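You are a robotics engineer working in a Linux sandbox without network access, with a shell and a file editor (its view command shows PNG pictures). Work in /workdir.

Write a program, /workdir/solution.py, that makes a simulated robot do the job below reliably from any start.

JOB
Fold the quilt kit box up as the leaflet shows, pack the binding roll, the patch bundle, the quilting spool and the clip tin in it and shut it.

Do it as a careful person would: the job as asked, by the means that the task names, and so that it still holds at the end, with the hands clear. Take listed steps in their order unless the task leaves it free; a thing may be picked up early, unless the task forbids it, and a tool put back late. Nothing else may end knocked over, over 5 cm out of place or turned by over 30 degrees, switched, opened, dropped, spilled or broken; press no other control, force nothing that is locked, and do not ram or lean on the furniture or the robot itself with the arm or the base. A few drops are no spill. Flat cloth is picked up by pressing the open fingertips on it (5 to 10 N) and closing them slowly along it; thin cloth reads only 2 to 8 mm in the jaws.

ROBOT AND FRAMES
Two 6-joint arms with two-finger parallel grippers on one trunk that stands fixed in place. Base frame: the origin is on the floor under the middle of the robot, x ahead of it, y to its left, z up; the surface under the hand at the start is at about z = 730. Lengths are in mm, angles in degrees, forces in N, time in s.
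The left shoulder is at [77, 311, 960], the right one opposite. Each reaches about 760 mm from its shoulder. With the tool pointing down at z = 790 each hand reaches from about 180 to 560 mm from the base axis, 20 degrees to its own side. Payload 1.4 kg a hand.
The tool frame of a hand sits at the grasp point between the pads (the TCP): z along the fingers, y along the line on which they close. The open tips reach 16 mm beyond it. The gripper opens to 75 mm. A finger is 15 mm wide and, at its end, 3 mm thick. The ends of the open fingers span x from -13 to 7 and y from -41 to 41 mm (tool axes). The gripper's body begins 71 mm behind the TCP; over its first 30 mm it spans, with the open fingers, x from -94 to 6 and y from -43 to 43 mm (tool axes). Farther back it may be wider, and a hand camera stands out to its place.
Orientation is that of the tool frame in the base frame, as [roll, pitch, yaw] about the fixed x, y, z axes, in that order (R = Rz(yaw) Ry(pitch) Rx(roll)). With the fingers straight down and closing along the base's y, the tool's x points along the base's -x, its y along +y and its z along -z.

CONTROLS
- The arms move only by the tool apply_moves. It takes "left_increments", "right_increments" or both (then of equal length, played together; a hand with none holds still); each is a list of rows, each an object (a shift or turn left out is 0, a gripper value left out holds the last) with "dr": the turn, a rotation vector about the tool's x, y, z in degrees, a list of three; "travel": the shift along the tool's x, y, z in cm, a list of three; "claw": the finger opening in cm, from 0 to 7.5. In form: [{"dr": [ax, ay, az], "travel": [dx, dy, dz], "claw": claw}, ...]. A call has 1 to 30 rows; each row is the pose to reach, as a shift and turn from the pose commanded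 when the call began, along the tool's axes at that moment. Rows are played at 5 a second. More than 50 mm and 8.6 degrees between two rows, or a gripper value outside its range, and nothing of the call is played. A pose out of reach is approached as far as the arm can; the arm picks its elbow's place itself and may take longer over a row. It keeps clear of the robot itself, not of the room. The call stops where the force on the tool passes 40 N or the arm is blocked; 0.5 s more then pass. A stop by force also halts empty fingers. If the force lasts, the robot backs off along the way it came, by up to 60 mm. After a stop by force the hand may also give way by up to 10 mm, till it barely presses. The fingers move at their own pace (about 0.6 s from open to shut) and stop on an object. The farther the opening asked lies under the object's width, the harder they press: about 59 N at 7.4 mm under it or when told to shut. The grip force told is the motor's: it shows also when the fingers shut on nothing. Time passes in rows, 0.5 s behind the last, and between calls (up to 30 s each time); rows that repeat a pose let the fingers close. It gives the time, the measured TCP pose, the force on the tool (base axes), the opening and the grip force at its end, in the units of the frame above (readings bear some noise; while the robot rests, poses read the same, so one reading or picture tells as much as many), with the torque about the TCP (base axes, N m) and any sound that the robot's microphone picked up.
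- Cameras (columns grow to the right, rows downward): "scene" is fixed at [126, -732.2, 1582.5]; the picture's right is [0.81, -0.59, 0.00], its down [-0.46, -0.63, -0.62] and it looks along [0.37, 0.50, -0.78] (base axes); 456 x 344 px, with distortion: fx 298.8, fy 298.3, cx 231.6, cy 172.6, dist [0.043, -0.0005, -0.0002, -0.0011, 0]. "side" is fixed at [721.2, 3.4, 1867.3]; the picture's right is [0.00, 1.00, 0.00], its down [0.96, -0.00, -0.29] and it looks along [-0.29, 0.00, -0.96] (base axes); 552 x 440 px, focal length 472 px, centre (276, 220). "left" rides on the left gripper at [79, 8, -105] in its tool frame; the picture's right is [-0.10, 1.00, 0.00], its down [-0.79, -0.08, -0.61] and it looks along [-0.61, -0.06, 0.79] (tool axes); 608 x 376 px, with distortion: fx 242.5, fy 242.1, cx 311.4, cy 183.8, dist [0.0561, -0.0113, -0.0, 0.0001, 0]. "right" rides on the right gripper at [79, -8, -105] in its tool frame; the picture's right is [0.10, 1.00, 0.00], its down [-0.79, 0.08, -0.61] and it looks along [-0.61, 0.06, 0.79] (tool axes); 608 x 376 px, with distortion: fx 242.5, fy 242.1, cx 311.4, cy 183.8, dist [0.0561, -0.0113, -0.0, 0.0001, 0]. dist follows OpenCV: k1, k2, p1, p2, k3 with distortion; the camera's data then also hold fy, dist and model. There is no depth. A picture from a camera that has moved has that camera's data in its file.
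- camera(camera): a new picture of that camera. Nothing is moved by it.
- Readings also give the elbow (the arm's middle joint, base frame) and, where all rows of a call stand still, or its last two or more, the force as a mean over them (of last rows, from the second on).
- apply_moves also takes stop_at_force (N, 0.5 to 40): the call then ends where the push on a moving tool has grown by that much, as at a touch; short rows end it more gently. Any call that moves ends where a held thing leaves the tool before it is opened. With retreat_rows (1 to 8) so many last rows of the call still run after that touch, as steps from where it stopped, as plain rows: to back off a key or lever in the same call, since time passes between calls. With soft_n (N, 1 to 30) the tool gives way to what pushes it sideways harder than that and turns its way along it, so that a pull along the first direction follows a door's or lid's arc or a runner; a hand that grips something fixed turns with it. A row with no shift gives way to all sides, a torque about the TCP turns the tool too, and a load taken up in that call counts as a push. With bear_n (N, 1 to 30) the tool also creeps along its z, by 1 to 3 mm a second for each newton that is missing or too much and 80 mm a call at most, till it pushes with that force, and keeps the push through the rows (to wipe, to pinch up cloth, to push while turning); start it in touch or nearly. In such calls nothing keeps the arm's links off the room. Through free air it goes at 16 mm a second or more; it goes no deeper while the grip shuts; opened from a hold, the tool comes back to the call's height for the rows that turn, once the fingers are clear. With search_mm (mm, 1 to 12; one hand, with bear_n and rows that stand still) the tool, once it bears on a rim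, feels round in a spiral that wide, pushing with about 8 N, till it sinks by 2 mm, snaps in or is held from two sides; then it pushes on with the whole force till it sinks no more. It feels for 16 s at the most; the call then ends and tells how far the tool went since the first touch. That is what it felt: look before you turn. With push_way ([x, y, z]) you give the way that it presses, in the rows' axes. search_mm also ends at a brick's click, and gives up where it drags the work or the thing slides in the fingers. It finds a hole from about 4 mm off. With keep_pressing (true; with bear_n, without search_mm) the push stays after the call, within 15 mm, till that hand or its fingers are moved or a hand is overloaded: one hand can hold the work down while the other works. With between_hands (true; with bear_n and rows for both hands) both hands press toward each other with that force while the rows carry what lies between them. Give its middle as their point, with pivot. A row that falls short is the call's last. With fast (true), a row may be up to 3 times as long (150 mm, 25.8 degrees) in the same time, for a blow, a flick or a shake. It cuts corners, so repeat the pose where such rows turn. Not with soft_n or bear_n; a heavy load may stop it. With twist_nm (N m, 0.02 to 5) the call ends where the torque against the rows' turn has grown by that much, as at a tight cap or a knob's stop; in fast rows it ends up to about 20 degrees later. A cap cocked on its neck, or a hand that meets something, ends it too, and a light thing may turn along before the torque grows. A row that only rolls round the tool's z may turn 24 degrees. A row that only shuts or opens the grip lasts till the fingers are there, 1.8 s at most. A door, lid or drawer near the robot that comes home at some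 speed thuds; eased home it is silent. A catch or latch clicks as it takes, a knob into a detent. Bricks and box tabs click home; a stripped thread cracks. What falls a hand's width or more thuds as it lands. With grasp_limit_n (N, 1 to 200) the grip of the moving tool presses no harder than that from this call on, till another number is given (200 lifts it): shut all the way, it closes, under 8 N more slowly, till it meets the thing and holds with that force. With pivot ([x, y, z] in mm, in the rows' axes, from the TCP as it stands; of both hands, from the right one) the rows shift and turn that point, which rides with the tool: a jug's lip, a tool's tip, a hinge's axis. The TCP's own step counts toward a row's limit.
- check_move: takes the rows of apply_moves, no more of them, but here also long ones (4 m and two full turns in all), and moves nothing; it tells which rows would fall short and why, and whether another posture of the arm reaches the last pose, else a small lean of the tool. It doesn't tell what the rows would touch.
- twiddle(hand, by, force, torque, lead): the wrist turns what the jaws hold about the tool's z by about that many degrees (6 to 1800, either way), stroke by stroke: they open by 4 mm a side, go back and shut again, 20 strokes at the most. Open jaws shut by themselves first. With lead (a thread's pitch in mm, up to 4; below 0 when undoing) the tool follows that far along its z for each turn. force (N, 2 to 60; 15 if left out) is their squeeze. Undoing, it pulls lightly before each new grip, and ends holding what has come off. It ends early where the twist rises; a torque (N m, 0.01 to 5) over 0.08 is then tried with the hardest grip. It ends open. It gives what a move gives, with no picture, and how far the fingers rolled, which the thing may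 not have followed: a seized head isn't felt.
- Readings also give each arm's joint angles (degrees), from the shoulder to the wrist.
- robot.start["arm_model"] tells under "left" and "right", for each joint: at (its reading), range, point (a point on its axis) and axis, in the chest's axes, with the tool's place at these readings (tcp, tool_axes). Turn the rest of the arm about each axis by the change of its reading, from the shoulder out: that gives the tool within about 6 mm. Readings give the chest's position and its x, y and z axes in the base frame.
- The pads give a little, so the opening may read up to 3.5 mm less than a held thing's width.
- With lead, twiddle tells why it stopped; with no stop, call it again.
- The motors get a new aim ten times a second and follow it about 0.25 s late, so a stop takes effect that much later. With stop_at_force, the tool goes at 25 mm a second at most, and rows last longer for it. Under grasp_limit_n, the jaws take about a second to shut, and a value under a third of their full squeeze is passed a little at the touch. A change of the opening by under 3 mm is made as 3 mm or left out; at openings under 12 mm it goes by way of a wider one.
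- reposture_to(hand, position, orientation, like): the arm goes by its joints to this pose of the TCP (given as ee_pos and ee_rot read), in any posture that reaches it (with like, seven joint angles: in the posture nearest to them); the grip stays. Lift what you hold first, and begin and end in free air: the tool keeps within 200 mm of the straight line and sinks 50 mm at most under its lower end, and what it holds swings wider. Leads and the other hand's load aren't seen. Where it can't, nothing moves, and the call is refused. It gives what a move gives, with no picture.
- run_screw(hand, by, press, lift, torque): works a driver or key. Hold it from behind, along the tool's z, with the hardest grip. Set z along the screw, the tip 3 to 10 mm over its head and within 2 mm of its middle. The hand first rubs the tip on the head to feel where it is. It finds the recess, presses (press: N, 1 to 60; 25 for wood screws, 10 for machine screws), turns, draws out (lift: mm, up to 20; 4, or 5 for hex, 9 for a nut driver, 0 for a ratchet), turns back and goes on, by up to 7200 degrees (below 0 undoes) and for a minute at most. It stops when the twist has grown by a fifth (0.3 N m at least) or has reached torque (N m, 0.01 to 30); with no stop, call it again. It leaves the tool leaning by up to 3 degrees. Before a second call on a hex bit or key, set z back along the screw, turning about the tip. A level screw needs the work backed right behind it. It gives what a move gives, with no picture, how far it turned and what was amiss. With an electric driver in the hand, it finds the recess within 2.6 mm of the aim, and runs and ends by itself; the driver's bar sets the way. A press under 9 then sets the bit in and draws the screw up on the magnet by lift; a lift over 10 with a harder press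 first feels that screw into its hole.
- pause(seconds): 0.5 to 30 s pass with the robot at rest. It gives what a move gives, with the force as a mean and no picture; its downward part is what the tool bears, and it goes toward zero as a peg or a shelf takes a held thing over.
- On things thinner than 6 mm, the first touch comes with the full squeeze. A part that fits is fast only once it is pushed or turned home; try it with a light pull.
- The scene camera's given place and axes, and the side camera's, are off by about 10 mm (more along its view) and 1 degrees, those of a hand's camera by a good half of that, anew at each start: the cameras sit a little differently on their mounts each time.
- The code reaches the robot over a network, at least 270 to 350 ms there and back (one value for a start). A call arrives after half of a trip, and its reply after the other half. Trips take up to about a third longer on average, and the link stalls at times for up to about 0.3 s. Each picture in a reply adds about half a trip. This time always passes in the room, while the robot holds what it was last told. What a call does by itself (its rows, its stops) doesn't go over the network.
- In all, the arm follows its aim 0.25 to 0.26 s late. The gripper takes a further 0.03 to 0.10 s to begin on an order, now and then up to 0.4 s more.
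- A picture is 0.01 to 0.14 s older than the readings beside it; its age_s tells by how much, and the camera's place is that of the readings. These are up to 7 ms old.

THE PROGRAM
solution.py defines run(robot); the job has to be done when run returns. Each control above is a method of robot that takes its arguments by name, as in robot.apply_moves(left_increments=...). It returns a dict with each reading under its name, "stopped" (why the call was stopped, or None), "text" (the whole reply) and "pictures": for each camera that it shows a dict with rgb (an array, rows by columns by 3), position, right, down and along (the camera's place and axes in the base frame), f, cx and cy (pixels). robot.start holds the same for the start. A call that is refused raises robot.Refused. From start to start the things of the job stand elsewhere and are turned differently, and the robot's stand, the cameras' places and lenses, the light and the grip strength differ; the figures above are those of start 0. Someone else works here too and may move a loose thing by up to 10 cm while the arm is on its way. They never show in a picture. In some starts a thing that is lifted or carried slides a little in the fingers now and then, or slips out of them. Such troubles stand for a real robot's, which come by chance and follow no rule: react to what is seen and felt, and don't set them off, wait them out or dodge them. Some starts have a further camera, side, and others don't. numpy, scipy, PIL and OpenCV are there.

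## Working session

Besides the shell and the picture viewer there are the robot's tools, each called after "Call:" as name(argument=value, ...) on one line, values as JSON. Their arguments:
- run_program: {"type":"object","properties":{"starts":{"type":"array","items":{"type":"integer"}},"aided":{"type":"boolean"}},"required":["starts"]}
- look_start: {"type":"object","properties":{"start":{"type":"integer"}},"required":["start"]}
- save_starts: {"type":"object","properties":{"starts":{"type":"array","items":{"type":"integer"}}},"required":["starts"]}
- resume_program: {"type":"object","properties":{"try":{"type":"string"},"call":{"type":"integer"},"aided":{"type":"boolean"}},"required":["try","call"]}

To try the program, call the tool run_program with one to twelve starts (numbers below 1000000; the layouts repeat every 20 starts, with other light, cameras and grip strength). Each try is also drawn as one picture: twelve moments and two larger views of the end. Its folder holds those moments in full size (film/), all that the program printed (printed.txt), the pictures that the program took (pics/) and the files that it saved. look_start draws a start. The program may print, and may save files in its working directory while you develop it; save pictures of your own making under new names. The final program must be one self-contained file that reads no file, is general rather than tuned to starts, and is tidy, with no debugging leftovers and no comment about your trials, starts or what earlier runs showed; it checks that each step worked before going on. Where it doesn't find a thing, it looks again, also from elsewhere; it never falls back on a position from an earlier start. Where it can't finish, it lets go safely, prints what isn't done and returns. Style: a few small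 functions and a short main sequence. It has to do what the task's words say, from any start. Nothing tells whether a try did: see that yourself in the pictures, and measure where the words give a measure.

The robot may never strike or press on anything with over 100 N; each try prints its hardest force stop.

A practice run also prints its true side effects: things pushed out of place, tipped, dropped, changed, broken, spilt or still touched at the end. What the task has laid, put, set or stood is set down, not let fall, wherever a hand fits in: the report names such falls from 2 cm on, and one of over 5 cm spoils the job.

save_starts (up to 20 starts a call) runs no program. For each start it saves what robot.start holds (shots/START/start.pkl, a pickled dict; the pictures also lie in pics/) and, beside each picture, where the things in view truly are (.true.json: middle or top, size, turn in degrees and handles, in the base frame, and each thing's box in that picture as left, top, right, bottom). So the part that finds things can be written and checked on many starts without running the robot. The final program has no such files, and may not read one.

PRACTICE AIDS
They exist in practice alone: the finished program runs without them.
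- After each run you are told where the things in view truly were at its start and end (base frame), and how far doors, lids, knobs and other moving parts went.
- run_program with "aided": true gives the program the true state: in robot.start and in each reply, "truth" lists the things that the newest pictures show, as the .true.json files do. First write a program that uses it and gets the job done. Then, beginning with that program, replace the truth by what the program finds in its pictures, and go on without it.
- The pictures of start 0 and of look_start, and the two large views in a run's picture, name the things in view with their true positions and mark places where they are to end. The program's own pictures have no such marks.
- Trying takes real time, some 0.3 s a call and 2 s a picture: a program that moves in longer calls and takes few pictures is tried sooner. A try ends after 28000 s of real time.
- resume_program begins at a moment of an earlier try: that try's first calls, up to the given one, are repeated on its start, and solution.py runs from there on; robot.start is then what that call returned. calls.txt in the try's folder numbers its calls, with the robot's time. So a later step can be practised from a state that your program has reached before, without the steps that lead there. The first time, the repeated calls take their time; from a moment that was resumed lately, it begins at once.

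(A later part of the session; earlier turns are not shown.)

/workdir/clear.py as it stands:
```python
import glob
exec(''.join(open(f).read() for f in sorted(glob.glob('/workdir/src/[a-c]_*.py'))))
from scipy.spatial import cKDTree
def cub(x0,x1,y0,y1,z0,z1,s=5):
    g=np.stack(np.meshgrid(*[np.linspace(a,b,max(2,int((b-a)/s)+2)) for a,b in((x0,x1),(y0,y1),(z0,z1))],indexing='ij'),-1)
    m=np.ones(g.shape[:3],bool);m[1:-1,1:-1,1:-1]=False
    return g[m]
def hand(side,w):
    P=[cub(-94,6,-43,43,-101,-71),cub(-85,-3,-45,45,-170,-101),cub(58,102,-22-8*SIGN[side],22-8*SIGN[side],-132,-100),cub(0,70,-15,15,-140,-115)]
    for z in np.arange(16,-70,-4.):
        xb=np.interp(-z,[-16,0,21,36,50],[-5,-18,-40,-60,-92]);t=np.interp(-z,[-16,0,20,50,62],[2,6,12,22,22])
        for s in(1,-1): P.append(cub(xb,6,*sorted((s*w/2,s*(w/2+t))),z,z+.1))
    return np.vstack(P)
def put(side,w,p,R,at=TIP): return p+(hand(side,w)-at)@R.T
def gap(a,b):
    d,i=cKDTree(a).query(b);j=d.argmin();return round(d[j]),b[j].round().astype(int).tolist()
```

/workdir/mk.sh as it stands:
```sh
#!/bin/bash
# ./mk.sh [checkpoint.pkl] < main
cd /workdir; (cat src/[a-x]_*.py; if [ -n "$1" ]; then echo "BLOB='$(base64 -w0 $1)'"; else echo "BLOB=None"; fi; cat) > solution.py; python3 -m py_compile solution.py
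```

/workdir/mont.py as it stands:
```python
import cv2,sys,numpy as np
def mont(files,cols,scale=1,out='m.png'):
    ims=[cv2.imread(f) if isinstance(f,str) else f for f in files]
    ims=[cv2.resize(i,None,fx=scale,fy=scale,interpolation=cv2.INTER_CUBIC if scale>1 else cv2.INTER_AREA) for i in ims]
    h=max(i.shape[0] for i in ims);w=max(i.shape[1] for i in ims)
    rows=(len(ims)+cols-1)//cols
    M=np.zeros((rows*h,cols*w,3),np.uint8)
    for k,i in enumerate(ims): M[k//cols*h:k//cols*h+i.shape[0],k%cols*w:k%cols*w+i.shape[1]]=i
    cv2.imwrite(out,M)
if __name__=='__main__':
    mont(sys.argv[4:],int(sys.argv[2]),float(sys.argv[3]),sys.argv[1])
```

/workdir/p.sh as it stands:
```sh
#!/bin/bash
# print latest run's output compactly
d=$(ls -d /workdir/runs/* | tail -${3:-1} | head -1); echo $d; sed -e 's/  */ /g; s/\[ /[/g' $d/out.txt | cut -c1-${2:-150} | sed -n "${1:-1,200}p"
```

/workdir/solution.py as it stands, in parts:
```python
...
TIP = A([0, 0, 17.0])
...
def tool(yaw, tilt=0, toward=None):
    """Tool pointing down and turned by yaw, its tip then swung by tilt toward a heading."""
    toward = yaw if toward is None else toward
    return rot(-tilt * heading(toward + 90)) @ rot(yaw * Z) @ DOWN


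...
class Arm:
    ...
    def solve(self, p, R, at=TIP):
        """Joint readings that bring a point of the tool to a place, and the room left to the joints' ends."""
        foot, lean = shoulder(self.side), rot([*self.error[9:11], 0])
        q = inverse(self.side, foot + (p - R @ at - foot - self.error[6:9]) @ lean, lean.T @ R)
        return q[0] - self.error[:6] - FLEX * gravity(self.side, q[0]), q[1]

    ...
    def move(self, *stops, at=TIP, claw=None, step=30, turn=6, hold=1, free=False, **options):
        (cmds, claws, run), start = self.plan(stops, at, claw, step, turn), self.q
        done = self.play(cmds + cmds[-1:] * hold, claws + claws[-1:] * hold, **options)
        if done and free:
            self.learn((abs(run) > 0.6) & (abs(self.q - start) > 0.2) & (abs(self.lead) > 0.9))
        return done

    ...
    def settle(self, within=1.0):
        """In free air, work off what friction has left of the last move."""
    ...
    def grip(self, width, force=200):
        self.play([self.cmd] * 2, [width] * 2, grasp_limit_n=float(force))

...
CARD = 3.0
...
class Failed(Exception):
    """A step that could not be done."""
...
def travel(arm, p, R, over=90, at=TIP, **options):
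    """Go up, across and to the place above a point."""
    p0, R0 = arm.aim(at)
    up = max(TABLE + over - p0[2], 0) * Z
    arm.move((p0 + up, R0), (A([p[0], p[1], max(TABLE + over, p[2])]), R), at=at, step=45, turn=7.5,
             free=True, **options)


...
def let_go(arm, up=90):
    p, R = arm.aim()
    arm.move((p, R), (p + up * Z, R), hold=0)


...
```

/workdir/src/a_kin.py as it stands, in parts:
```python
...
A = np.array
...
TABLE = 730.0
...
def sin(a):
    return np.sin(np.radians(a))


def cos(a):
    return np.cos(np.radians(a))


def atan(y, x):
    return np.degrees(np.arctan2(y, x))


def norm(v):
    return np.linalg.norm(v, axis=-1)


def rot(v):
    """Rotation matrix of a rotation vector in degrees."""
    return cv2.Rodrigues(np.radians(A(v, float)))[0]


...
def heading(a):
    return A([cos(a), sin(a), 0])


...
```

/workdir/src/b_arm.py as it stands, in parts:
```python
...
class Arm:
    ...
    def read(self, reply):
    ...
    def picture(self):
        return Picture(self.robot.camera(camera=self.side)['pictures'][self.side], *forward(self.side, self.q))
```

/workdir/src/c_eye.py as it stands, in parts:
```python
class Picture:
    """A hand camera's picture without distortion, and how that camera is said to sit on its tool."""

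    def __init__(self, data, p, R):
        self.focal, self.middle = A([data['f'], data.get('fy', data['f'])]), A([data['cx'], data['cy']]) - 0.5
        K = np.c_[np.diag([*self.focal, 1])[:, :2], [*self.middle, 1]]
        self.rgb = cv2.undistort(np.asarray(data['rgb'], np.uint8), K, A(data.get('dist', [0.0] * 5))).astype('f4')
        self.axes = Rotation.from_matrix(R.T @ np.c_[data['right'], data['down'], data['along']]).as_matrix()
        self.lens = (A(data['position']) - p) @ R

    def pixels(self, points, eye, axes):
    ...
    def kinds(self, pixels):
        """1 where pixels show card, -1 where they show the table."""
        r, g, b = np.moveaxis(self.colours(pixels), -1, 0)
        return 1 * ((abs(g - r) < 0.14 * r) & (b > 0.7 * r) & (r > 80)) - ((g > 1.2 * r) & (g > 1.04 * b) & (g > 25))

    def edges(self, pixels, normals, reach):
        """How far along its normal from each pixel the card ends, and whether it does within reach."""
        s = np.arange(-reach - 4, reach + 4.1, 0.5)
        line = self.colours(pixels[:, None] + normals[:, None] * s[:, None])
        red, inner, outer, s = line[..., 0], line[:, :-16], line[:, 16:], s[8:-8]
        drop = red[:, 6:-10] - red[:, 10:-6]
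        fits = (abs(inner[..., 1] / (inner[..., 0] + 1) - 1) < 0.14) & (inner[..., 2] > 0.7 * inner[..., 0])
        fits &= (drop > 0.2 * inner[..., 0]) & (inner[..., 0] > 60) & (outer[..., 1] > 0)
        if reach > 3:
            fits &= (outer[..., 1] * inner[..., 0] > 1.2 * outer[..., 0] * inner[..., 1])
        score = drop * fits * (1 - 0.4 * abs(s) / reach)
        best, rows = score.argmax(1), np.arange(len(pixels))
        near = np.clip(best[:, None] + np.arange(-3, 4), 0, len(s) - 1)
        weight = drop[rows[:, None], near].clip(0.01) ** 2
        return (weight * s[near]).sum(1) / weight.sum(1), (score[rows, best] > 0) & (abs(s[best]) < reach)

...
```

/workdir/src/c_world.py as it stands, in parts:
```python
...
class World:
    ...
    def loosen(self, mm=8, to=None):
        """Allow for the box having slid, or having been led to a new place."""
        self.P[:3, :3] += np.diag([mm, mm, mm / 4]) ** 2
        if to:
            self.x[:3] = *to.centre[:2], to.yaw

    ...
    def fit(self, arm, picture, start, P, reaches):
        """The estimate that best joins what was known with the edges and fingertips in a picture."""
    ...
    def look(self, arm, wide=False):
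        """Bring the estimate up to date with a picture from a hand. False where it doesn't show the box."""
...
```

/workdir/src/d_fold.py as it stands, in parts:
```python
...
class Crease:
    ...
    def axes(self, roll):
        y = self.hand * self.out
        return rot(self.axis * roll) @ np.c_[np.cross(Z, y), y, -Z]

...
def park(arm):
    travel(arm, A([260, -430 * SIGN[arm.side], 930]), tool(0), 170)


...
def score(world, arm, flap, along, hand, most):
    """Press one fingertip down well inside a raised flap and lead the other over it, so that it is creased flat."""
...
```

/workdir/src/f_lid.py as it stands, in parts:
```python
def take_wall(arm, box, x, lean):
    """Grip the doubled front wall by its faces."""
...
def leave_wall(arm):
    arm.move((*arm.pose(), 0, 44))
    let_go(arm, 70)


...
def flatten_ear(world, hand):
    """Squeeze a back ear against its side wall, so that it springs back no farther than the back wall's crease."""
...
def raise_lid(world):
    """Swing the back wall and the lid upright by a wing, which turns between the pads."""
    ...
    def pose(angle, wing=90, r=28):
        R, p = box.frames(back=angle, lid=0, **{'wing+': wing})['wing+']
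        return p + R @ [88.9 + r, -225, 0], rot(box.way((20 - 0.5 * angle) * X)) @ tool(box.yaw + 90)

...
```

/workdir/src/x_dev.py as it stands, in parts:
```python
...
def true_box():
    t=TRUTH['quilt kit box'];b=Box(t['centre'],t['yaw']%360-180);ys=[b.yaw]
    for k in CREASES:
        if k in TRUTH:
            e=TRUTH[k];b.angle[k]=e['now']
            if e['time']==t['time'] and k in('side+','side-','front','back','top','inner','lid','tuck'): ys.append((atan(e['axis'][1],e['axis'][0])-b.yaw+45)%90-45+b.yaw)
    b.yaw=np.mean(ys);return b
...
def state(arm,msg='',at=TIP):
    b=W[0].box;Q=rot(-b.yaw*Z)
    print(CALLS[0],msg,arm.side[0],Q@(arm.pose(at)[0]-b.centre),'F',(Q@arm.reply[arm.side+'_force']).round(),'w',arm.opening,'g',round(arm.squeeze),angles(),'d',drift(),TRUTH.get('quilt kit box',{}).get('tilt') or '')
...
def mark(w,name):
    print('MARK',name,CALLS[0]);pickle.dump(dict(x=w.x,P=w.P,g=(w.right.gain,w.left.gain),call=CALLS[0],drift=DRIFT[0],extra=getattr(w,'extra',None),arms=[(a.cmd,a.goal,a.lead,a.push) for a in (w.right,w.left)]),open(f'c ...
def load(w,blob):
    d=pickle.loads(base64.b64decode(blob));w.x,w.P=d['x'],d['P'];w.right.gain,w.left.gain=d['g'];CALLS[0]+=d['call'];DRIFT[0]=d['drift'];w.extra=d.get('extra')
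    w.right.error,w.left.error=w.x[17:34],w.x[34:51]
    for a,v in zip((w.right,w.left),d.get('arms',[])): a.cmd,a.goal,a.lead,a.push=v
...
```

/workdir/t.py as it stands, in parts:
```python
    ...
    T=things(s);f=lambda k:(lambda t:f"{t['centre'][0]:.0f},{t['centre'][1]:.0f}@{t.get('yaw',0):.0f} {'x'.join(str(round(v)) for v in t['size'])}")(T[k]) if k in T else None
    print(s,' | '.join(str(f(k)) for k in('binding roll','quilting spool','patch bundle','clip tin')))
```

```bash
cd /workdir && python3 - <<E
import re
s=open('src/c_eye.py').read()
s=s.replace("""        self.rgb = cv2.undistort(np.asarray(data['rgb'], np.uint8), K, A(data.get('dist', [0.0] * 5))).astype('f4')
""","""        self.rgb = cv2.undistort(np.asarray(data['rgb'], np.uint8), K, A(data.get('dist', [0.0] * 5))).astype('f4')
        gripper = self.rgb[315:355, 230:390].mean((0, 1))
        self.rgb *= gripper.mean() / gripper
""").replace("A hand camera's picture without distortion, and how","A hand camera's picture without distortion or colour cast, and how")
s=s.replace("((abs(g - r) < 0.14 * r) & (b > 0.7 * r) & (r > 80)) - ((g > 1.2 * r) & (g > 1.04 * b) & (g > 25))","((abs(g - r) < 0.1 * r) & (b > 0.8 * r) & (r > 80)) - ((g > 1.16 * r) & (g > 1.04 * b) & (g > 20))")
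s=s.replace("< 0.14) & (inner[..., 2] > 0.7 * inner[..., 0])","< 0.12) & (inner[..., 2] > 0.78 * inner[..., 0])").replace("> 1.2 * outer[..., 0] * inner","> 1.15 * outer[..., 0] * inner")
open('src/c_eye.py','w').write(s)
E
cat > e.py <<E
import pickle,glob,numpy as np,cv2
np.set_printoptions(precision=2,suppress=True,linewidth=200)
from collections import defaultdict
D=defaultdict(list)
for f in sorted(glob.glob('runs/090*/shots.pkl')):
    for s in pickle.load(open(f,'rb')):
        k=s['name']
        if k=='over': continue
        im=s['rgb'].astype('f4');g=im[315:355,230:390].mean((0,1));im*=g.mean()/g;im=cv2.GaussianBlur(im,(0,0),1)
        t=s['truth'][k];c=np.array(t['centre']);h=t['size'][2];y=np.radians(t['yaw']);ex=np.array([np.cos(y),np.sin(y),0]);ey=np.cross([0,0,1],ex)
        e=s['eye']-c;e[2]=0;e/=np.linalg.norm(e);side=np.cross([0,0,1],e);top=c+[0,0,h/2]
        def at(n,p):
            v=(p-s['eye'])@s['axes'];u=(v[:2]/v[2]*s['focal']+s['middle']).round().astype(int);r,g,b=im[u[1],u[0]];D[n].append([np.log(r/g),np.log(b/g),g])
        if k[0]=='b': at('red',top);at('red',top+10*side)
        if k[0]=='q': at('thread',c+14*e);at('thread',c+10*e+6*side);at('cap',top+9*side);at('cap',top-9*side);at('board',c-[0,0,17]+30*side);at('board',c-[0,0,17]-24*side)
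        if k[0]=='p': at('blue',top+17*ex+17*ey);at('blue',top-17*ex-17*ey);at('bx',top+20*ex);at('by',top+20*ey)
        if k[0]=='c': at('green',top+12*ex);at('green',top-12*ex)
for k,v in D.items(): v=np.array(v).T;print(k,v[0],v[1],v[2].round())
E
python3 e.py
```

```text
red [0.6  0.56 0.53 0.53 0.55 0.48 0.57 0.54] [-0.01 -0.   -0.01  0.03  0.03  0.04  0.    0.  ] [45. 49. 58. 61. 65. 68. 57. 60.]
thread [0.27 0.25 0.24 0.2  0.23 0.23 0.24 0.21] [-1.08 -0.93 -1.1  -0.7  -0.87 -0.85 -0.96 -0.74] [ 57.  64.  66.  80.  91. 108.  85. 102.]
cap [0.19 0.19 0.18 0.17 0.2  0.19 0.18 0.21] [-0.32 -0.31 -0.29 -0.3  -0.33 -0.31 -0.32 -0.36] [111. 107. 121. 125. 120. 128. 121. 110.]
board [0.2  0.2  0.19 0.22 0.19 0.19 0.17 0.21] [-0.32 -0.34 -0.32 -0.36 -0.31 -0.3  -0.3  -0.35] [ 78.  79.  89.  68. 125. 115. 117.  71.]
blue [-0.26 -0.17 -0.21 -0.17 -0.28 -0.21 -0.21 -0.23] [0.27 0.22 0.24 0.19 0.28 0.23 0.2  0.26] [72. 77. 48. 61. 72. 82. 72. 66.]
bx [-0.2  -0.27 -0.23 -0.23] [0.24 0.26 0.25 0.25] [71. 50. 77. 68.]
by [0.01 0.03 0.05 0.03] [-0.02 -0.08 -0.07 -0.08] [128. 111. 164. 148.]
green [-0.48 -0.48 -0.47 -0.5  -0.51 -0.52 -0.52 -0.56] [-0.24 -0.24 -0.22 -0.25 -0.24 -0.23 -0.27 -0.29] [ 92.  83.  79.  83. 107. 111.  89.  90.]
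```

```bash
cd /workdir && cat > src/c_things.py <<'E'


# Colours as log(red / green), log(blue / green).
HUES = {'spool': (0.24, -0.95), 'roll': (0.55, 0), 'bundle': (-0.22, 0.24), 'tin': (-0.54, -0.26),
        'board': (0.19, -0.32), 'table': (-0.24, -0.13), 'grey': (0, -0.02)}
# Width, length, height, corner radius, and the heights between which the colour shows.
SIZES = {'spool': (28, 28, 34, 14, (3, 23)), 'roll': (48, 48, 30, 24, (1, 30)),
         'bundle': (52, 53, 21, 2, (1, 21)), 'tin': (43, 61, 19, 7, (13, 19))}
BOARD = 8.0
WAYS = A([heading(a) for a in np.arange(7.5, 360, 15)])


class Thing:
    """One of the things to pack: the middle of its foot, and its turn."""

    def __init__(self, name, foot, yaw):
        self.name, self.foot, self.yaw = name, foot, yaw
        self.width, self.length, self.height, self.corner, self.band = SIZES[name]

    def outline(self):
        core = A([self.width / 2 - self.corner, self.length / 2 - self.corner, 0])
        return self.foot + (np.sign(WAYS) * core + WAYS * self.corner) @ rot(self.yaw * Z).T

    def coloured(self, eye):
        """Points that span what an eye sees of its colour. The spool's wooden end hides the far half of the thread."""
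        points = self.outline()
        if self.name == 'spool':
            way = heading(atan(*(eye - self.foot)[1::-1]))
            points = points - np.minimum((points - self.foot) @ way, 0)[:, None] * way
        return np.vstack([points + z * Z for z in self.band])


class Scene:
    """A picture sorted by colour, and where it was taken from."""

    def __init__(self, picture, eye, axes):
        self.picture, self.eye, self.axes = picture, eye, axes
        light = np.log(cv2.GaussianBlur(picture.rgb, (0, 0), 0.8) + 2)
        self.hues = norm((light[..., ::2] - light[..., 1:2])[:, :, None] - A(list(HUES.values()))).argmin(2)

    def patch(self, hue, z):
        """The pixels of a colour, and the places at a height over the work area that they show."""
        mask = cv2.morphologyEx((self.hues == list(HUES).index(hue)).astype('u1'), cv2.MORPH_OPEN, np.ones((3, 3)))
        pixels = np.argwhere(mask)[:, ::-1]
        rays = np.c_[(pixels - self.picture.middle) / self.picture.focal, np.ones(len(pixels))] @ self.axes.T
        places = self.eye + rays * (z - self.eye[2]) / np.minimum(rays[:, 2:], -1e-3)
        near = (abs(places[:, :2] - [450, 100]) < [290, 380]).all(1)
        return pixels[near], places[near]

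    def find(self, name):
        """The thing of that name and how far its outline misses the picture, or None."""
        pixels, places = self.patch(name, TABLE + BOARD + np.mean(SIZES[name][4]))
        if len(pixels) < 40:
            return None
        middle = max(places[::len(places) // 40], key=lambda p: (norm(places - p) < 35).sum())
        for _ in range(3):
            own = norm(places - middle) < SIZES[name][1]
            middle = places[own].mean(0)
        if own.sum() < 40:
            return None
        on_board = (norm(self.patch('board', TABLE + BOARD)[1] - middle) < 60).sum() > (2 if name == 'spool' else 0.6) * own.sum()
        spans = (pixels[own] @ WAYS[:, :2].T).max(0) + 0.5

        def thing(v):
            return Thing(name, A([v[0], v[1], TABLE + BOARD * on_board]), v[2])

        def misses(v):
            drawn = self.picture.pixels(thing(v).coloured(self.eye), self.eye, self.axes)
            return ((drawn @ WAYS[:, :2].T).max(0) - spans) * norm(middle - self.eye) / self.picture.focal[0]

        best = min((least_squares(misses, [*middle[:2], yaw], loss='soft_l1', max_nfev=20) for yaw in (5, 50, 95, 140)),
                   key=lambda fit: fit.cost)
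        return thing(best.x), abs(best.fun).mean()
E
cat > e.py <<E
from clear import *
import pickle,time
np.set_printoptions(precision=1,suppress=True,linewidth=200)
N={'spool':'quilting spool','roll':'binding roll','bundle':'patch bundle','tin':'clip tin'}
t0=time.time()
for f in sorted(glob.glob('runs/090*/shots.pkl')):
    for s in pickle.load(open(f,'rb')):
        p=Picture.__new__(Picture);p.focal,p.middle=s['focal'],s['middle'];im=s['rgb'].astype('f4');g=im[315:355,230:390].mean((0,1));p.rgb=im*g.mean()/g
        sc=Scene(p,s['eye'],s['axes']);out=[]
        for k in N:
            r=sc.find(k)
            if r and N[k] in s['truth']:
                t=s['truth'][N[k]];m={'bundle':90,'tin':180}.get(k,1)
                out.append(f"{'*'*(N[k]==s['name'])}{k[0]}{(r[0].foot-[*t['centre'][:2],738]).round().astype(int).tolist()} {(r[0].yaw-t['yaw']+m/2)%m-m/2:.0f} {r[1]:.1f}".replace(', ',','))
            elif r: out.append(k+'??')
        print(' | '.join(out))
print(time.time()-t0)
E
python3 e.py
```

```text
b[15,7,0] 1 8.8

s[-1,3,0] 0 3.0 | *r[-1,2,0] 0 0.9 | b[8,-38,0] 24 17.8 | t[2,-40,0] 31 13.4
*s[0,4,0] -0 3.5 | r[0,3,0] -0 1.0 | b[4,-40,0] 22 13.7 | t[12,-48,0] 25 18.9
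s[-1,6,0] -0 1.4 | r[0,6,0] 0 4.5 | *b[0,-1,0] 2 1.9 | t[-1,3,0] -1 4.2
s[-1,5,0] 0 1.5 | r[-1,0,0] 0 2.3 | b[2,-1,0] 2 1.7 | *t[0,2,0] 3 1.6
r[6,1,0] -0 3.3 | t[36,-1,0] 87 19.8
r[17,0,0] 0 10.8
s[2,2,0] 0 9.5 | *r[0,3,0] -0 1.2 | b[10,-45,0] -0 13.8 | t[1,1,0] 1 1.4
*s[3,6,0] 0 3.3 | r[6,-1,0] -0 3.2 | b[2,-1,0] -4 2.6 | t[6,4,0] -79 2.7
s[0,3,0] -0 3.0 | r[20,-21,0] 0 5.5 | *b[3,-1,0] 0 2.0 | t[21,-10,0] -73 10.6
s[-1,2,0] -0 6.2 | r[1,4,0] -0 1.3 | b[1,-2,0] -6 2.4 | *t[2,2,0] 1 1.5
r[14,3,0] -0 4.3 | b[8,4,0] 1 4.5 | t[2,3,0] 5 2.4
r[13,3,0] 0 3.9 | b[6,4,0] -6 3.7 | t[2,2,0] 6 2.5
s[0,-4,0] -0 5.7 | *r[1,-1,0] -0 0.9 | t[33,-18,0] -10 9.8
*s[2,-2,0] 0 3.8 | r[1,-2,0] 0 1.3 | b[38,-16,0] -8 10.8 | t[13,-10,0] -5 4.6
s[0,1,0] 0 2.0 | r[31,-15,0] 0 5.2 | *b[4,-1,0] -4 1.9 | t[2,0,0] -6 1.8
s[0,-1,0] 0 2.5 | r[29,-11,0] -0 4.8 | b[2,-2,0] -4 1.7 | *t[1,-2,0] 0 1.5
r[5,7,0] 0 3.7 | b[6,3,0] -3 5.5 | t[-4,7,0] 7 2.8
r[3,7,0] 0 3.4 | b[8,2,0] -4 5.5 | t[-3,6,0] 4 2.5
s[-3,7,0] -0 2.3 | *r[-4,5,0] 0 0.9 | b[17,6,0] -11 8.1 | t[-3,6,0] 5 2.0
*s[-4,6,0] -0 3.6 | r[-4,4,0] 0 1.1 | b[3,2,0] -2 2.1 | t[-3,6,0] 7 2.3
*b[2,0,0] -0 1.5 | t[-1,3,0] 2 1.0
s[-1,6,0] -0 5.1 | r[13,-8,0] 0 10.2 | b[1,-2,0] -2 1.9 | *t[-3,3,0] 0 1.3
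6.3497984409332275
```

```bash
cd /workdir && cat > e2.py <<E
from clear import *
from mont import mont
import pickle
N={'spool':'quilting spool','roll':'binding roll','bundle':'patch bundle','tin':'clip tin'}
PAL=A([(0,255,255),(0,0,255),(255,0,0),(0,255,0),(60,120,160),(40,70,40),(128,128,128)],'u1');ims=[]
for f in sorted(glob.glob('runs/090*/shots.pkl'))[1:]:
    for s in pickle.load(open(f,'rb'))[:1]+pickle.load(open(f,'rb'))[3:]:
        p=Picture.__new__(Picture);p.focal,p.middle=s['focal'],s['middle'];im=s['rgb'].astype('f4');g=im[315:355,230:390].mean((0,1));p.rgb=im*g.mean()/g
        sc=Scene(p,s['eye'],s['axes']);k=([k for k in N if N[k]==s['name']]+['roll'])[0];t=sc.find(k)[0]
        px=p.pixels(t.coloured(sc.eye),sc.eye,sc.axes);u,v=px.mean(0).astype(int)-45;v=max(v,0)
        im=cv2.resize((0.45*PAL[sc.hues]+0.8*p.rgb[...,::-1]).clip(0,255).astype('u1')[v:v+90,u:u+90],None,fx=3,fy=3,interpolation=cv2.INTER_NEAREST)
        for a,b in px: cv2.circle(im,(int((a-u+.5)*3),int((b-v+.5)*3)),1,(255,255,255),-1)
        ims.append(im)
mont(ims,4,1,'m.png')
E
python3 e2.py
```

```text
(no output)
```

View /workdir/m.png

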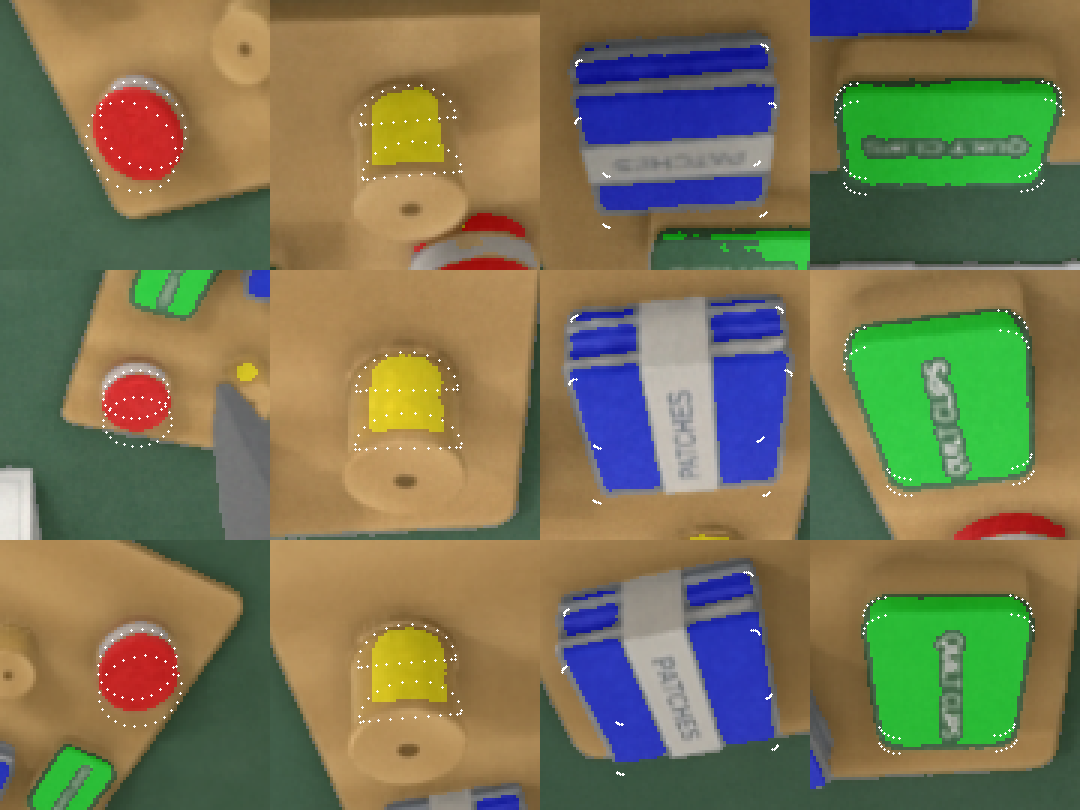

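```bash
cd /workdir && sed -i "s/'spool': (0.24, -0.95)/'spool': (0.24, -0.8)/; s/14, (3, 23))/14, (3, 21))/; s/2, (1, 21))/2, (3, 21))/; s/.max(0) + 0.5$/.max(0) + 1.8/" src/c_things.py && python3 e.py | grep -o '\*[^|]*' | tr '\n' ' '; cat > src/g_pack.py <<'E'


LEAN = 29
SPOTS = {'spool': (-37, 34), 'roll': (37, 29), 'bundle': (37, -33), 'tin': (-37, -28)}
LOOKOUTS = [((420, 300, 940), -90, 20), ((420, 170, 940), -90, 20), ((420, 420, 930), -75, 20),
            ((390, 150, 930), -10, 25), ((330, 30, 920), -60, 20)]


def view(world, arm):
    picture = arm.picture()
    scene = Scene(picture, *world.camera(arm, picture, world.x))
    things = {name: found for name in SIZES for found in [scene.find(name)] if found}
    shown(things)
    return scene, things


def spot_things(world, wanted):
    """Look from one place after another till the wanted things have been seen well. Gives all that were seen."""
    best = {}
    for place, yaw, tilt in LOOKOUTS:
        travel(world.left, A(place), tool(yaw, tilt), 110, claw=75, grasp_limit_n=200)
        for name, found in view(world, world.left)[1].items():
            best[name] = min(found, best.get(name, found), key=lambda pair: pair[1])
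        if all(name in best and best[name][1] < 4 for name in wanted):
            break
    return {name: thing for name, (thing, _) in best.items()}


def grip_point(thing):
    """The point between the fingers that is to lie in the middle of a thing."""
    return TIP - (thing.height / 2 - 7) / cos(LEAN) * Z


def choose_grip(arm, thing, others):
    """Tool axes that reach a thing with the fingers clear of the others."""
    middle, options = thing.foot + thing.height / 2 * Z, []
    step = {'bundle': 90, 'tin': 180}.get(thing.name, 15)
    for yaw in (thing.yaw + np.arange(90, 450, step) + 180) % 360 - 180:
        R = tool(yaw, LEAN)
        room = min(arm.solve(middle - back * R[:, 2], R)[1] for back in (0, 70))
        fingers = A([middle + x * heading(yaw) + y * (thing.width / 2 + 12) * R[:, 1] for x in (-18, 10) for y in (-1, 1)])
        clear = min([20] + [norm((other.outline()[:, None] - fingers)[..., :2]).min() for other in others])
        camera = (middle + R @ [79, 0, -190])[0]
        options.append((2 * min(room - 12, 0) + min(camera - 170, 0) + clear - abs(yaw + 60) / 30, yaw))
    print('grip', thing.name, max(options))
    return tool(max(options)[1], LEAN)


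def pick(world, name, things):
    """Hover till a thing is seen where the hand expects it, and take it. Gives the thing if it is held."""
    arm = world.left
    for _ in range(4):
        thing = things[name]
        R, at = choose_grip(arm, thing, [other for other in things.values() if other is not thing]), grip_point(thing)
        travel(arm, thing.foot + thing.height / 2 * Z - 70 * R[:, 2], R, 75, claw=75, grasp_limit_n=200)
        seen = view(world, arm)[1]
        things.update({key: found for key, (found, miss) in seen.items() if miss < 3 or key == name})
        if name not in seen:
            return None
        if norm(things[name].foot - thing.foot) < 15:
            break
    thing = things[name]
    R = choose_grip(arm, thing, [other for other in things.values() if other is not thing]) if name in ('bundle', 'tin') else R
    middle, wide = thing.foot + thing.height / 2 * Z, min(thing.width + 22, 73)
    arm.move((middle - 36 * R[:, 2], R), at=at, claw=wide, free=True)
    arm.settle(1.5)
    arm.move((middle, R), at=at, step=12)
    state(arm, 'down', at)
    arm.grip(0, 16)
    state(arm, 'gripped', at)
    arm.move((middle + 25 * Z, R), at=at, step=12)
    return thing if holds(arm, thing) else None


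def holds(arm, thing):
    return thing.width - 12 < arm.opening < thing.width + 9


def put(world, thing):
    """Set a held thing down on its spot in the box."""
    arm, box, at = world.left, world.box, grip_point(thing)
    R, middle = tool(box.yaw - 90, LEAN), box(*SPOTS[thing.name], CARD + thing.height / 2)
    travel(arm, middle, R, 66 + thing.height / 2, at)
    if not holds(arm, thing):
        return
    arm.move((middle + 9 * Z, R), at=at, step=20, free=True)
    arm.settle(1.5)
    arm.move((middle, R), (middle, R, -2 * Z), at=at, step=4)
    state(arm, 'set', at)
    arm.grip(thing.width + 14)
    let_go(arm, 80)


def packed(world):
    """The names of the things that are seen inside the box."""
    box = world.box
    travel(world.left, box(0, 10, 170), tool(box.yaw - 80, 12), 110, claw=75, grasp_limit_n=200)
    seen = view(world, world.left)[1]
    return {name for name, (thing, _) in seen.items() if (abs((thing.foot - box.centre) @ rot(box.yaw * Z))[:2] < 78).all()}


def pack(world):
    done = set()
    for _ in range(4):
        left = [name for name in SPOTS if name not in done]
        things = spot_things(world, left)
        for name in left:
            thing = name in things and pick(world, name, things)
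            if thing:
                put(world, things.pop(name))
        done = packed(world)
        if len(done) == len(SPOTS):
            return
    raise Failed('not in the box: ' + ', '.join(name for name in SPOTS if name not in done))
E
cat >> src/x_dev.py <<'E'
LONG={'spool':'quilting spool','roll':'binding roll','bundle':'patch bundle','tin':'clip tin'}
def shown(things):
    o=[]
    for k,(t,m) in things.items():
        T=TRUTH.get(LONG[k]);ref=A([*T['centre'][:2],T['foot_top_z'][0]]) if T else 0
        o.append(f"{k[0]}{(t.foot-ref).round().astype(int).tolist()} {m:.1f}".replace(', ',','))
    print(CALLS[0],'view',' '.join(o))
def where(w):
    b=true_box();print({k:(((A(TRUTH[n]['centre'])-b.centre)@rot(b.yaw*Z)).round().tolist(),TRUTH[n]['yaw'],TRUTH[n]['tilt']) for k,n in LONG.items() if n in TRUTH})
E
sed -n '/^def main/,$p' runs/083_start16/solution.py; sed -n '/^def main/,$p' runs/073_start16/solution.py;  grep -A7 root runs/073_start16/out.txt | tail -8 | sed -e 's/  */ /g'
```

```text
*r[-1,3,0] 0 0.3  *s[-1,5,0] -0 1.1  *b[-1,2,0] 1 1.0  *t[-1,3,0] 3 0.8 *r[0,4,0] -0 0.3  *s[3,7,0] 0 1.0  *b[2,2,0] -0 1.0  *t[2,3,0] 0 0.6 *r[0,0,0] -0 0.2  *s[0,-2,0] 0 1.2  *b[1,0,0] -3 1.1  *t[0,-1,0] 0 0.7 *r[-4,5,0] 0 0.3  *s[-5,7,0] -0 1.1  *b[0,2,0] 0 0.4  *t[-4,3,0] 0 0.4 def main(w):
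    R,L=w.right,w.left
    raise_flap(w,R,'wing+',0,1,springy=True);mark(w,'w2')
    raise_flap(w,R,'tuck',20,-1);mark(w,'flaps')
    travel(R,w.box(-60,-120,190),tool(0),claw=75);w.loosen();w.look(R)
    take_wall(L,w.box,-60,15);L.move((*L.pose(),-8*Z))
    flatten_ear(w,-1);flatten_ear(w,1);mark(w,'ears')
    raise_lid(w)
    leave_wall(L);travel(L,w.box(0,200,130),tool(-30))
    travel(R,w.box(-60,-200,260),tool(-20),claw=75);w.loosen();w.look(R);state(R);mark(w,'lidup')
def main(w):
    R,L=w.right,w.left
    park(L)
    score(w,R,'wing-',0,-1,172);score(w,R,'wing+',0,1,172);score(w,R,'tuck',20,-1,180);mark(w,'scored')
    shift_box(w,Box([375,-135],0))
    travel(R,w.box(-60,-120,190),tool(0),claw=75);w.look(R);mark(w,'shifted')
    take_wall(L,w.box,-60,15);L.move((*L.aim(),-8*Z))
    flatten_ear(w,-1);flatten_ear(w,1);mark(w,'ears')
    raise_lid(w);mark(w,'lidup')
    leave_wall(L);travel(L,w.box(0,200,130),tool(-30),claw=75)
    travel(R,w.box(-60,-200,260),tool(-20),claw=75);w.loosen();w.look(R);mark(w,'lidup2')
494 root r [ -18.5 -242.6 2.6] F [-1. -1. 20.] w 74.9 g 0 d [-2.8 1.9 -0.3] 
496 score 105 r [ -18. -244.3 4.2] F [ 2. -1. 22.] w 50.7 g 0 tuck=111 d [-2.8 0.9 -0.3] 
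497 score 125 r [ -17.5 -245.8 4.6] F [ 3. -0. 22.] w 41.0 g 0 tuck=124 d [-2.8 0.9 -0.3] 
498 score 140 r [ -17.5 -246.7 4.7] F [-1. -3. 22.] w 30.8 g 0 tuck=138 d [-2.8 0.9 -0.3] 
499 score 155 r [ -18.6 -249. 4.7] F [ 2. -0. 15.] w 23.8 g 0 tuck=150 d [-2.8 0.9 -0.3] 
500 score 180 r [ -19. -248.9 5.5] F [-2. 4. 23.] w 17.6 g 0 tuck=172 d [-2.8 0.9 -0.3] 
502 scored r [ -17.4 -280. 78.5] F [-1. 1. -2.] w 74.9 g 0 tuck=97 d [-2.8 0.9 -0.3] 
MARK scored 502
```

```bash
cd /workdir && ./mk.sh runs/083_start16/ck_flaps.pkl <<E
def main(w):
    R,L=w.right,w.left
    score(w,R,'tuck',20,-1,192);mark(w,'scored')
    travel(R,w.box(-60,-120,190),tool(0),claw=75);w.loosen();w.look(R)
    take_wall(L,w.box,-60,15);L.move((*L.pose(),-8*Z))
    flatten_ear(w,-1);flatten_ear(w,1);mark(w,'ears')
    raise_lid(w)
    leave_wall(L);travel(L,w.box(0,200,130),tool(-30))
    travel(R,w.box(-60,-200,260),tool(-20),claw=75);w.loosen();w.look(R);state(R)
    park(R);mark(w,'lidup')
    try: pack(w)
    finally: where(w)
    mark(w,'packed')
E
```

```text
(no output)
```

Call:
resume_program(try="083_start16", call=462, aided=true)

```text
start 16: the program ran to its end; ended at 1230 s after 193 calls; force stops 0; side effects: none; picture: runs/091_start16/film.png
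truly, at the start (base frame, mm): quilt kit box middle [431.0, -170.0, 731.0], turned 176.0 degrees; binding roll middle [299.0, 189.0, 753.0], turned -90.0 degrees; quilt kit box inside top [431.0, -172.0, 733.0], turned 176.0 degrees; patch bundle middle [423.0, 125.0, 749.0], turned -86.0 degrees; quilting spool middle [326.0, 117.0, 755.0], turned -90.0 degrees; clip tin middle [401.0, 195.0, 747.0], turned -93.0 degrees; quilt kit box right front ear middle [321.0, -52.0, 731.0], turned to -0.0 degrees (shut 90.0, open 0.0); quilt kit box right side middle [313.0, -161.0, 731.0], turned to 0.0 degrees (shut 90.0, open 0.0); parts board middle [361.0, 157.0, 734.0], turned -90.0 degrees; quilt kit box front wall middle [439.0, -61.0, 731.0], turned to -0.0 degrees (shut 90.0, open 0.0); quilt kit box right back ear middle [305.0, -270.0, 731.0], turned to 0.0 degrees (shut 90.0, open 0.0); quilt kit box wall top middle [441.0, -33.0, 731.0], turned to -0.0 degrees (shut 90.0, open 0.0); quilt kit box inner wall middle [444.0, -5.0, 731.0], turned to -0.0 degrees (shut 90.0, open 0.0); quilt kit box back wall middle [423.0, -279.0, 731.0], turned to -0.0 degrees (shut 90.0, open 0.0); quilt kit box right lid wing middle [307.0, -378.0, 731.0], turned to 0.0 degrees (shut 90.0, open 0.0); quilt kit box left front ear middle [558.0, -69.0, 731.0], turned to -0.0 degrees (shut 90.0, open 0.0)
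truly, at the end (base frame, mm): quilt kit box middle [379.0, -116.0, 731.0], turned 179.0 degrees; binding roll middle [419.0, -90.0, 748.0], turned -124.0 degrees; quilt kit box inside top [379.0, -118.0, 733.0], turned 179.0 degrees; patch bundle middle [418.0, -152.0, 744.0], turned -90.0 degrees; quilting spool middle [346.0, -82.0, 750.0], turned -157.0 degrees; clip tin middle [345.0, -145.0, 742.0], turned -180.0 degrees; quilt kit box wall top middle [380.0, -35.0, 782.0], turned to 88.5 degrees (shut 90.0, open 0.0); quilt kit box inner wall middle [380.0, -39.0, 757.0], turned to 90.7 degrees (shut 90.0, open 0.0); quilt kit box front wall middle [380.0, -32.0, 757.0], turned to 89.4 degrees (shut 90.0, open 0.0); quilt kit box left side middle [472.0, -117.0, 757.0], turned to 91.5 degrees (shut 90.0, open 0.0); quilt kit box right side middle [285.0, -114.0, 757.0], turned to 89.8 degrees (shut 90.0, open 0.0); quilt kit box left back ear middle [442.0, -197.0, 756.0], turned to 91.0 degrees (shut 90.0, open 0.0); quilt kit box right back ear middle [312.0, -195.0, 757.0], turned to 91.6 degrees (shut 90.0, open 0.0); quilt kit box right lid wing middle [273.0, -331.0, 745.0], turned to 44.6 degrees (shut 90.0, open 0.0); quilt kit box back wall middle [377.0, -225.0, 732.0], turned to 0.0 degrees (shut 90.0, open 0.0); quilt kit box lid flap middle [374.0, -405.0, 752.0], turned to 99.4 degrees (shut 90.0, open 0.0)
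truly, parts that move: quilt kit box right front ear turns from 90 (shut) to 0 (open) degrees: -0 at the start, -0 to -0 on the way, -0 at the end; quilt kit box right side turns from 90 (shut) to 0 (open) degrees: 0 at the start, 0 to 89.8 on the way, 89.8 at the end; quilt kit box front wall turns from 90 (shut) to 0 (open) degrees: -0 at the start, -0 to 89.6 on the way, 89.4 at the end; quilt kit box right back ear turns from 90 (shut) to 0 (open) degrees: 0 at the start, 0 to 170.6 on the way, 91.6 at the end; quilt kit box wall top turns from 90 (shut) to 0 (open) degrees: -0 at the start, -0 to 89.2 on the way, 88.5 at the end; quilt kit box inner wall turns from 90 (shut) to 0 (open) degrees: -0 at the start, -0 to 91.4 on the way, 90.7 at the end; quilt kit box back wall turns from 90 (shut) to 0 (open) degrees: -0 at the start, -0.2 to -0 on the way, 0 at the end; quilt kit box right lid wing turns from 90 (shut) to 0 (open) degrees: 0 at the start, 0 to 44.9 on the way, 44.6 at the end
FAILED not in the box: spool
```

```bash
cd /workdir && ./p.sh 1,100 170 | grep -v ' ear r\| lid [0-9]* r'
```

```text
/workdir/runs/091_start16
464 look r 42 0 [375.7 -113.7 -2.1] moved [-1. 13. 0.1] d [-0.7 -0. -0.3] tuck=67(74) back ear-=60(70) wing-=38(45) back ear+=59(66) wing+=60(47)
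468 root r [-19.9 -245.5 2.4] F [3. -1. 21.] w 74.9 g 0 inner=90 tuck=74 side-=89 back ear-=70 wing-=45 side+=89 back ear+=66 wing+=47 d [-0.7 -0. -0.3] 
470 score 105 r [-19.5 -246.1 3.4] F [-3. -3. 23.] w 48.4 g 0 tuck=114 d [-0.7 -2. -0.3] 
471 score 125 r [-19.6 -247.4 3.9] F [-2. -3. 22.] w 37.8 g 0 tuck=128 d [-0.7 -2. -0.3] 
472 score 140 r [-19.5 -248.2 3.9] F [-4. -3. 21.] w 29.2 g 0 tuck=141 d [-0.7 -2. -0.3] 
473 score 155 r [-19.3 -251.1 4.1] F [5. 2. 14.] w 21.8 g 0 tuck=153 d [-0.7 -2. -0.3] 
474 score 192 r [-20.4 -252.6 12.4] F [-2. 1. 27.] w 18.3 g 0 tuck=172 d [-0.7 -2. -0.3] 
476 scored r [-16.3 -282.6 80.6] F [-1. 1. -3.] w 74.9 g 0 top=89 tuck=100 d [-0.7 -2. -0.3] 
MARK scored 476
478 look r 141 0 [375. -113.4 -2. ] moved [-0.7 0.3 0.1] d [-0. -2.3 -0.4] tuck=92(100) back ear-=59(70) wing-=38(45) back ear+=59(66) wing+=59(47)
484 wall l [-60.1 79.4 22.4] F [-5. 5. 2.] w 9.0 g 37 front=90 d [1. -1.3 0.1] 
MARK ears 504
510 clamp 45 r [81.3 -225. 13.4] F [7. -1. -3.] w 0.0 g 0 wing+=33 d [3. -1.3 0.7] 
511 wing r [86.1 -227. 28.5] F [-8. 2. 2.] w 0.0 g 0 d [3. -1.3 0.7] 
REACH right [462.4 -158.1 868.6] [33.5 60.7 46.3 88.9 112.9 -52.5] -2.032614143271246
525 off r [86.7 -134.9 148.1] F [0. -1. -4.] w 70.2 g 0 d [3. -1.3 0.7] 
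530 look r 154 2 [379.4 -113.7 -0.9] moved [4.4 -0.2 1.1] d [-1.5 -1.1 -0.4] back=5(-0) lid=-5(0) tuck=91(99) wing-=40(45) back ear+=88(91) wing+=58(33)
530 r [-68.9 -197.7 258.8] F [5. 1. 4.] w 74.9 g 0 d [-1.5 -1.1 -0.4] 
MARK lidup 531
533 view s[2,19,0] 0.9 r[2,13,0] 1.4 b[-1,12,0] 1.2 t[0,12,0] 0.9
grip spool (np.float64(19.76486274209664), np.float64(-52.945882262899204))
535 view s[-5,8,0] 0.6 r[2,-2,0] 3.0 b[-5,4,0] 1.6 t[-6,4,0] 1.4
537 down l [-62.9 240.8 24.7] F [-4. 3. 3.] w 49.5 g 0 d [-1.5 -1.1 -0.4] 
538 gripped l [-60.6 239.3 25.5] F [-3. 4. 3.] w 30.8 g 14 d [-1.5 -1.1 -0.4] 
542 set l [-35.7 32.2 22.9] F [1. 0. 5.] w 30.8 g 14 d [-1.5 -1.1 -0.4] 
grip roll (np.float64(19.91545883330694), np.float64(-57.463764999208195))
546 view s[-181,-102,5] 7.2 r[-4,9,0] 0.7 b[-8,0,0] 4.6 t[-7,9,0] 1.7
550 down l [-91.8 312.3 22.6] F [-4. 4. 4.] w 69.8 g 0 d [-1.5 -1.1 -0.4] 
551 gripped l [-89.4 310.5 22.9] F [-3. 3. 3.] w 46.4 g 17 d [-1.5 -1.1 -0.4] 
558 set l [37.8 29.2 19.9] F [1. -0. 5.] w 46.4 g 17 d [-1.5 -1.1 -0.4] 
grip bundle (np.float64(19.137286920412837), np.float64(-85.88139238761494))
562 view b[-1,8,0] 0.7 t[0,5,0] 1.1
grip bundle (np.float64(19.07538102552245), np.float64(-87.73856923432652))
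565 down l [40.8 247.3 20.8] F [0. 2. 4.] w 74.5 g 0 d [-1.5 -1.1 -0.4] 
566 gripped l [41.2 246.5 20.2] F [-3. 2. 3.] w 51.9 g 16 d [-1.5 -1.1 -0.4] 
570 set l [38.2 -34. 19.4] F [6. -5. 9.] w 51.9 g 16 d [-1.5 -1.1 -0.4] 
grip tin (np.float64(18.06891854803876), np.float64(-2.0675564411627647))
574 view r[58,-69,-3] 31.6 t[-6,5,0] 1.1
grip tin (np.float64(18.1207503153582), np.float64(-3.6225094607460733))
579 down l [8.9 312.5 18.3] F [-6. 1. 2.] w 65.1 g 0 d [-1.5 -1.1 -0.4] 
580 gripped l [11.2 312.2 19.7] F [-4. 0. 2.] w 42.1 g 16 d [-1.5 -1.1 -0.4] 
! 582 left ['stopped in row 5 (left hand): the held thing left the tool; the commanded pose is now the measured one']
REACH left [379.6 -103.7 900. ] [51.5 67.9 12.3 90.5 82.9 -29.1] -12.195684979970906
585 view r[8,-5,-3] 2.9 b[-8,6,-3] 9.7
REACH left [372.7 -94.9 895.5] [51.5 67.9 12.3 90.5 82.9 -29.1] 1.8151877156924456e-06
587 view r[-3,-26,-3] 7.8 t[0,12,0] 1.4
589 view r[2,-9,-3] 4.0 b[3,-2,-3] 2.4 t[-11,-41,0] 22.6
591 view t[-4,20,0] 1.5
593 view s[0,10,5] 7.5 r[4,-5,-3] 4.2 b[-2,7,-3] 3.0 t[30,6,0] 15.1
595 view s[-3,10,5] 3.0 r[6,-11,-3] 2.6 b[4,-10,-3] 2.1
grip spool (np.float64(19.975670821178706), np.float64(-60.72987536463876))
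597 view s[-2,-1,5] 3.3 r[3,-6,-3] 2.4 b[-3,1,5] 3.2
602 down l [-35.9 28.4 27. ] F [-5. 7. 3.] w 49.9 g 0 d [-1.5 -1.1 -0.4] 
603 gripped l [-34.2 24.8 29.3] F [-5. 8. 2.] w 31.2 g 12 d [-1.5 -1.1 -0.4] 
608 set l [-33.9 31.6 27.6] F [-2. 1. 6.] w 31.2 g 13 d [-1.5 -1.1 -0.4] 
grip tin (np.float64(17.35464255704716), np.float64(19.360723288585177))
612 view t[-5,3,0] 1.0
grip tin (np.float64(17.457209560718162), np.float64(16.283713178455173))
616 down l [1.2 306.6 16.3] F [-6. 1. 2.] w 65.1 g 0 d [-1.5 -1.1 -0.4] 
617 gripped l [3.9 305.7 17.4] F [-4. 0. 3.] w 42.5 g 15 d [-1.5 -1.1 -0.4] 
623 set l [-36.4 -29.3 16.9] F [1. -1. 5.] w 42.5 g 16 d [-1.5 -1.1 -0.4] 
REACH left [379.6 -103.7 900. ] [51.5 67.9 12.3 90.5 82.9 -29.1] -12.195684979970906
627 view r[9,-7,-3] 4.2 b[4,-1,-3] 3.3 t[4,-2,-3] 1.1
REACH left [372.7 -94.9 895.5] [51.5 67.9 12.3 90.5 82.9 -29.1] 1.8151877156924456e-06
629 view r[-6,-33,-3] 9.1 t[-3,8,-3] 3.4
631 view r[1,-8,-3] 4.1 b[2,-1,-3] 2.7 t[4,21,5] 1.8
633 view 
635 view s[7,9,5] 13.2 r[4,-5,-3] 4.2 b[-2,8,-3] 2.9 t[10,24,5] 13.1
637 view s[-3,6,5] 4.2 r[6,-11,-3] 2.7 b[1,-4,-3] 1.5 t[-3,7,5] 1.0
grip spool (np.float64(18.96490492892175), np.float64(-91.05285213234748))
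639 view r[6,-23,-3] 4.1 b[0,-9,-3] 1.9 t[-2,4,5] 1.0
REACH left [379.6 -103.7 900. ] [51.5 67.9 12.3 90.5 82.9 -29.1] -12.195684979970906
641 view r[5,-6,-3] 1.5 b[0,-1,-3] 3.3 t[0,-3,-3] 1.0
REACH left [372.7 -94.9 895.5] [51.5 67.9 12.3 90.5 82.9 -29.1] 1.8151877156924456e-06
643 view r[-4,-30,-3] 8.4 t[-2,9,-3] 3.5
645 view r[1,-8,-3] 4.0 b[1,-1,-3] 2.7 t[4,21,5] 2.1
```

```bash
cd /workdir
python3 - <<E
import cv2
from mont import mont
a=cv2.imread('runs/091_start16/v478.jpg');b=cv2.imread('runs/091_start16/v464.jpg')
mont([a[20:420,300:900],b[20:420,300:900]],2,1.3,'m.jpg')
E
grep 'look' runs/083_start16/out.txt | sed -e 's/  */ /g' | cut -d' ' -f1,4,5,14- | head -8
```

```text
344 35 0 d [ 1.1 -2.5 -0.2] back ear-=60(71) wing-=39(45) back ear+=59(66)
346 30 0 d [ 2.7 -2.2 -0.4] back ear-=60(71) wing-=38(45) back ear+=59(66)
354 35 0 d [ 1.4 -1.6 -0.5] back ear-=60(71) wing-=38(45) back ear+=59(66) wing+=1(5)
365 27 0 -2. ] d [ 0.3 -1.8 -0.3] back ear-=60(71) wing-=37(45) back ear+=59(66) wing+=-1(4)
375 32 0 -0.6] d [ 0.9 -0.9 -0.2] back ear-=60(71) wing-=37(45) back ear+=59(66) wing+=7(11)
385 22 0 d [ 1.3 -1.5 -0.7] back ear-=60(71) wing-=37(45) back ear+=59(66)
397 20 0 d [ 2.1 -1.6 -0.8] back ear-=60(71) wing-=37(45) back ear+=59(66)
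404 54 0 d [-1. 2.9 0.2] back ear-=60(71) wing-=37(45) back ear+=59(66) wing+=60(47)
```

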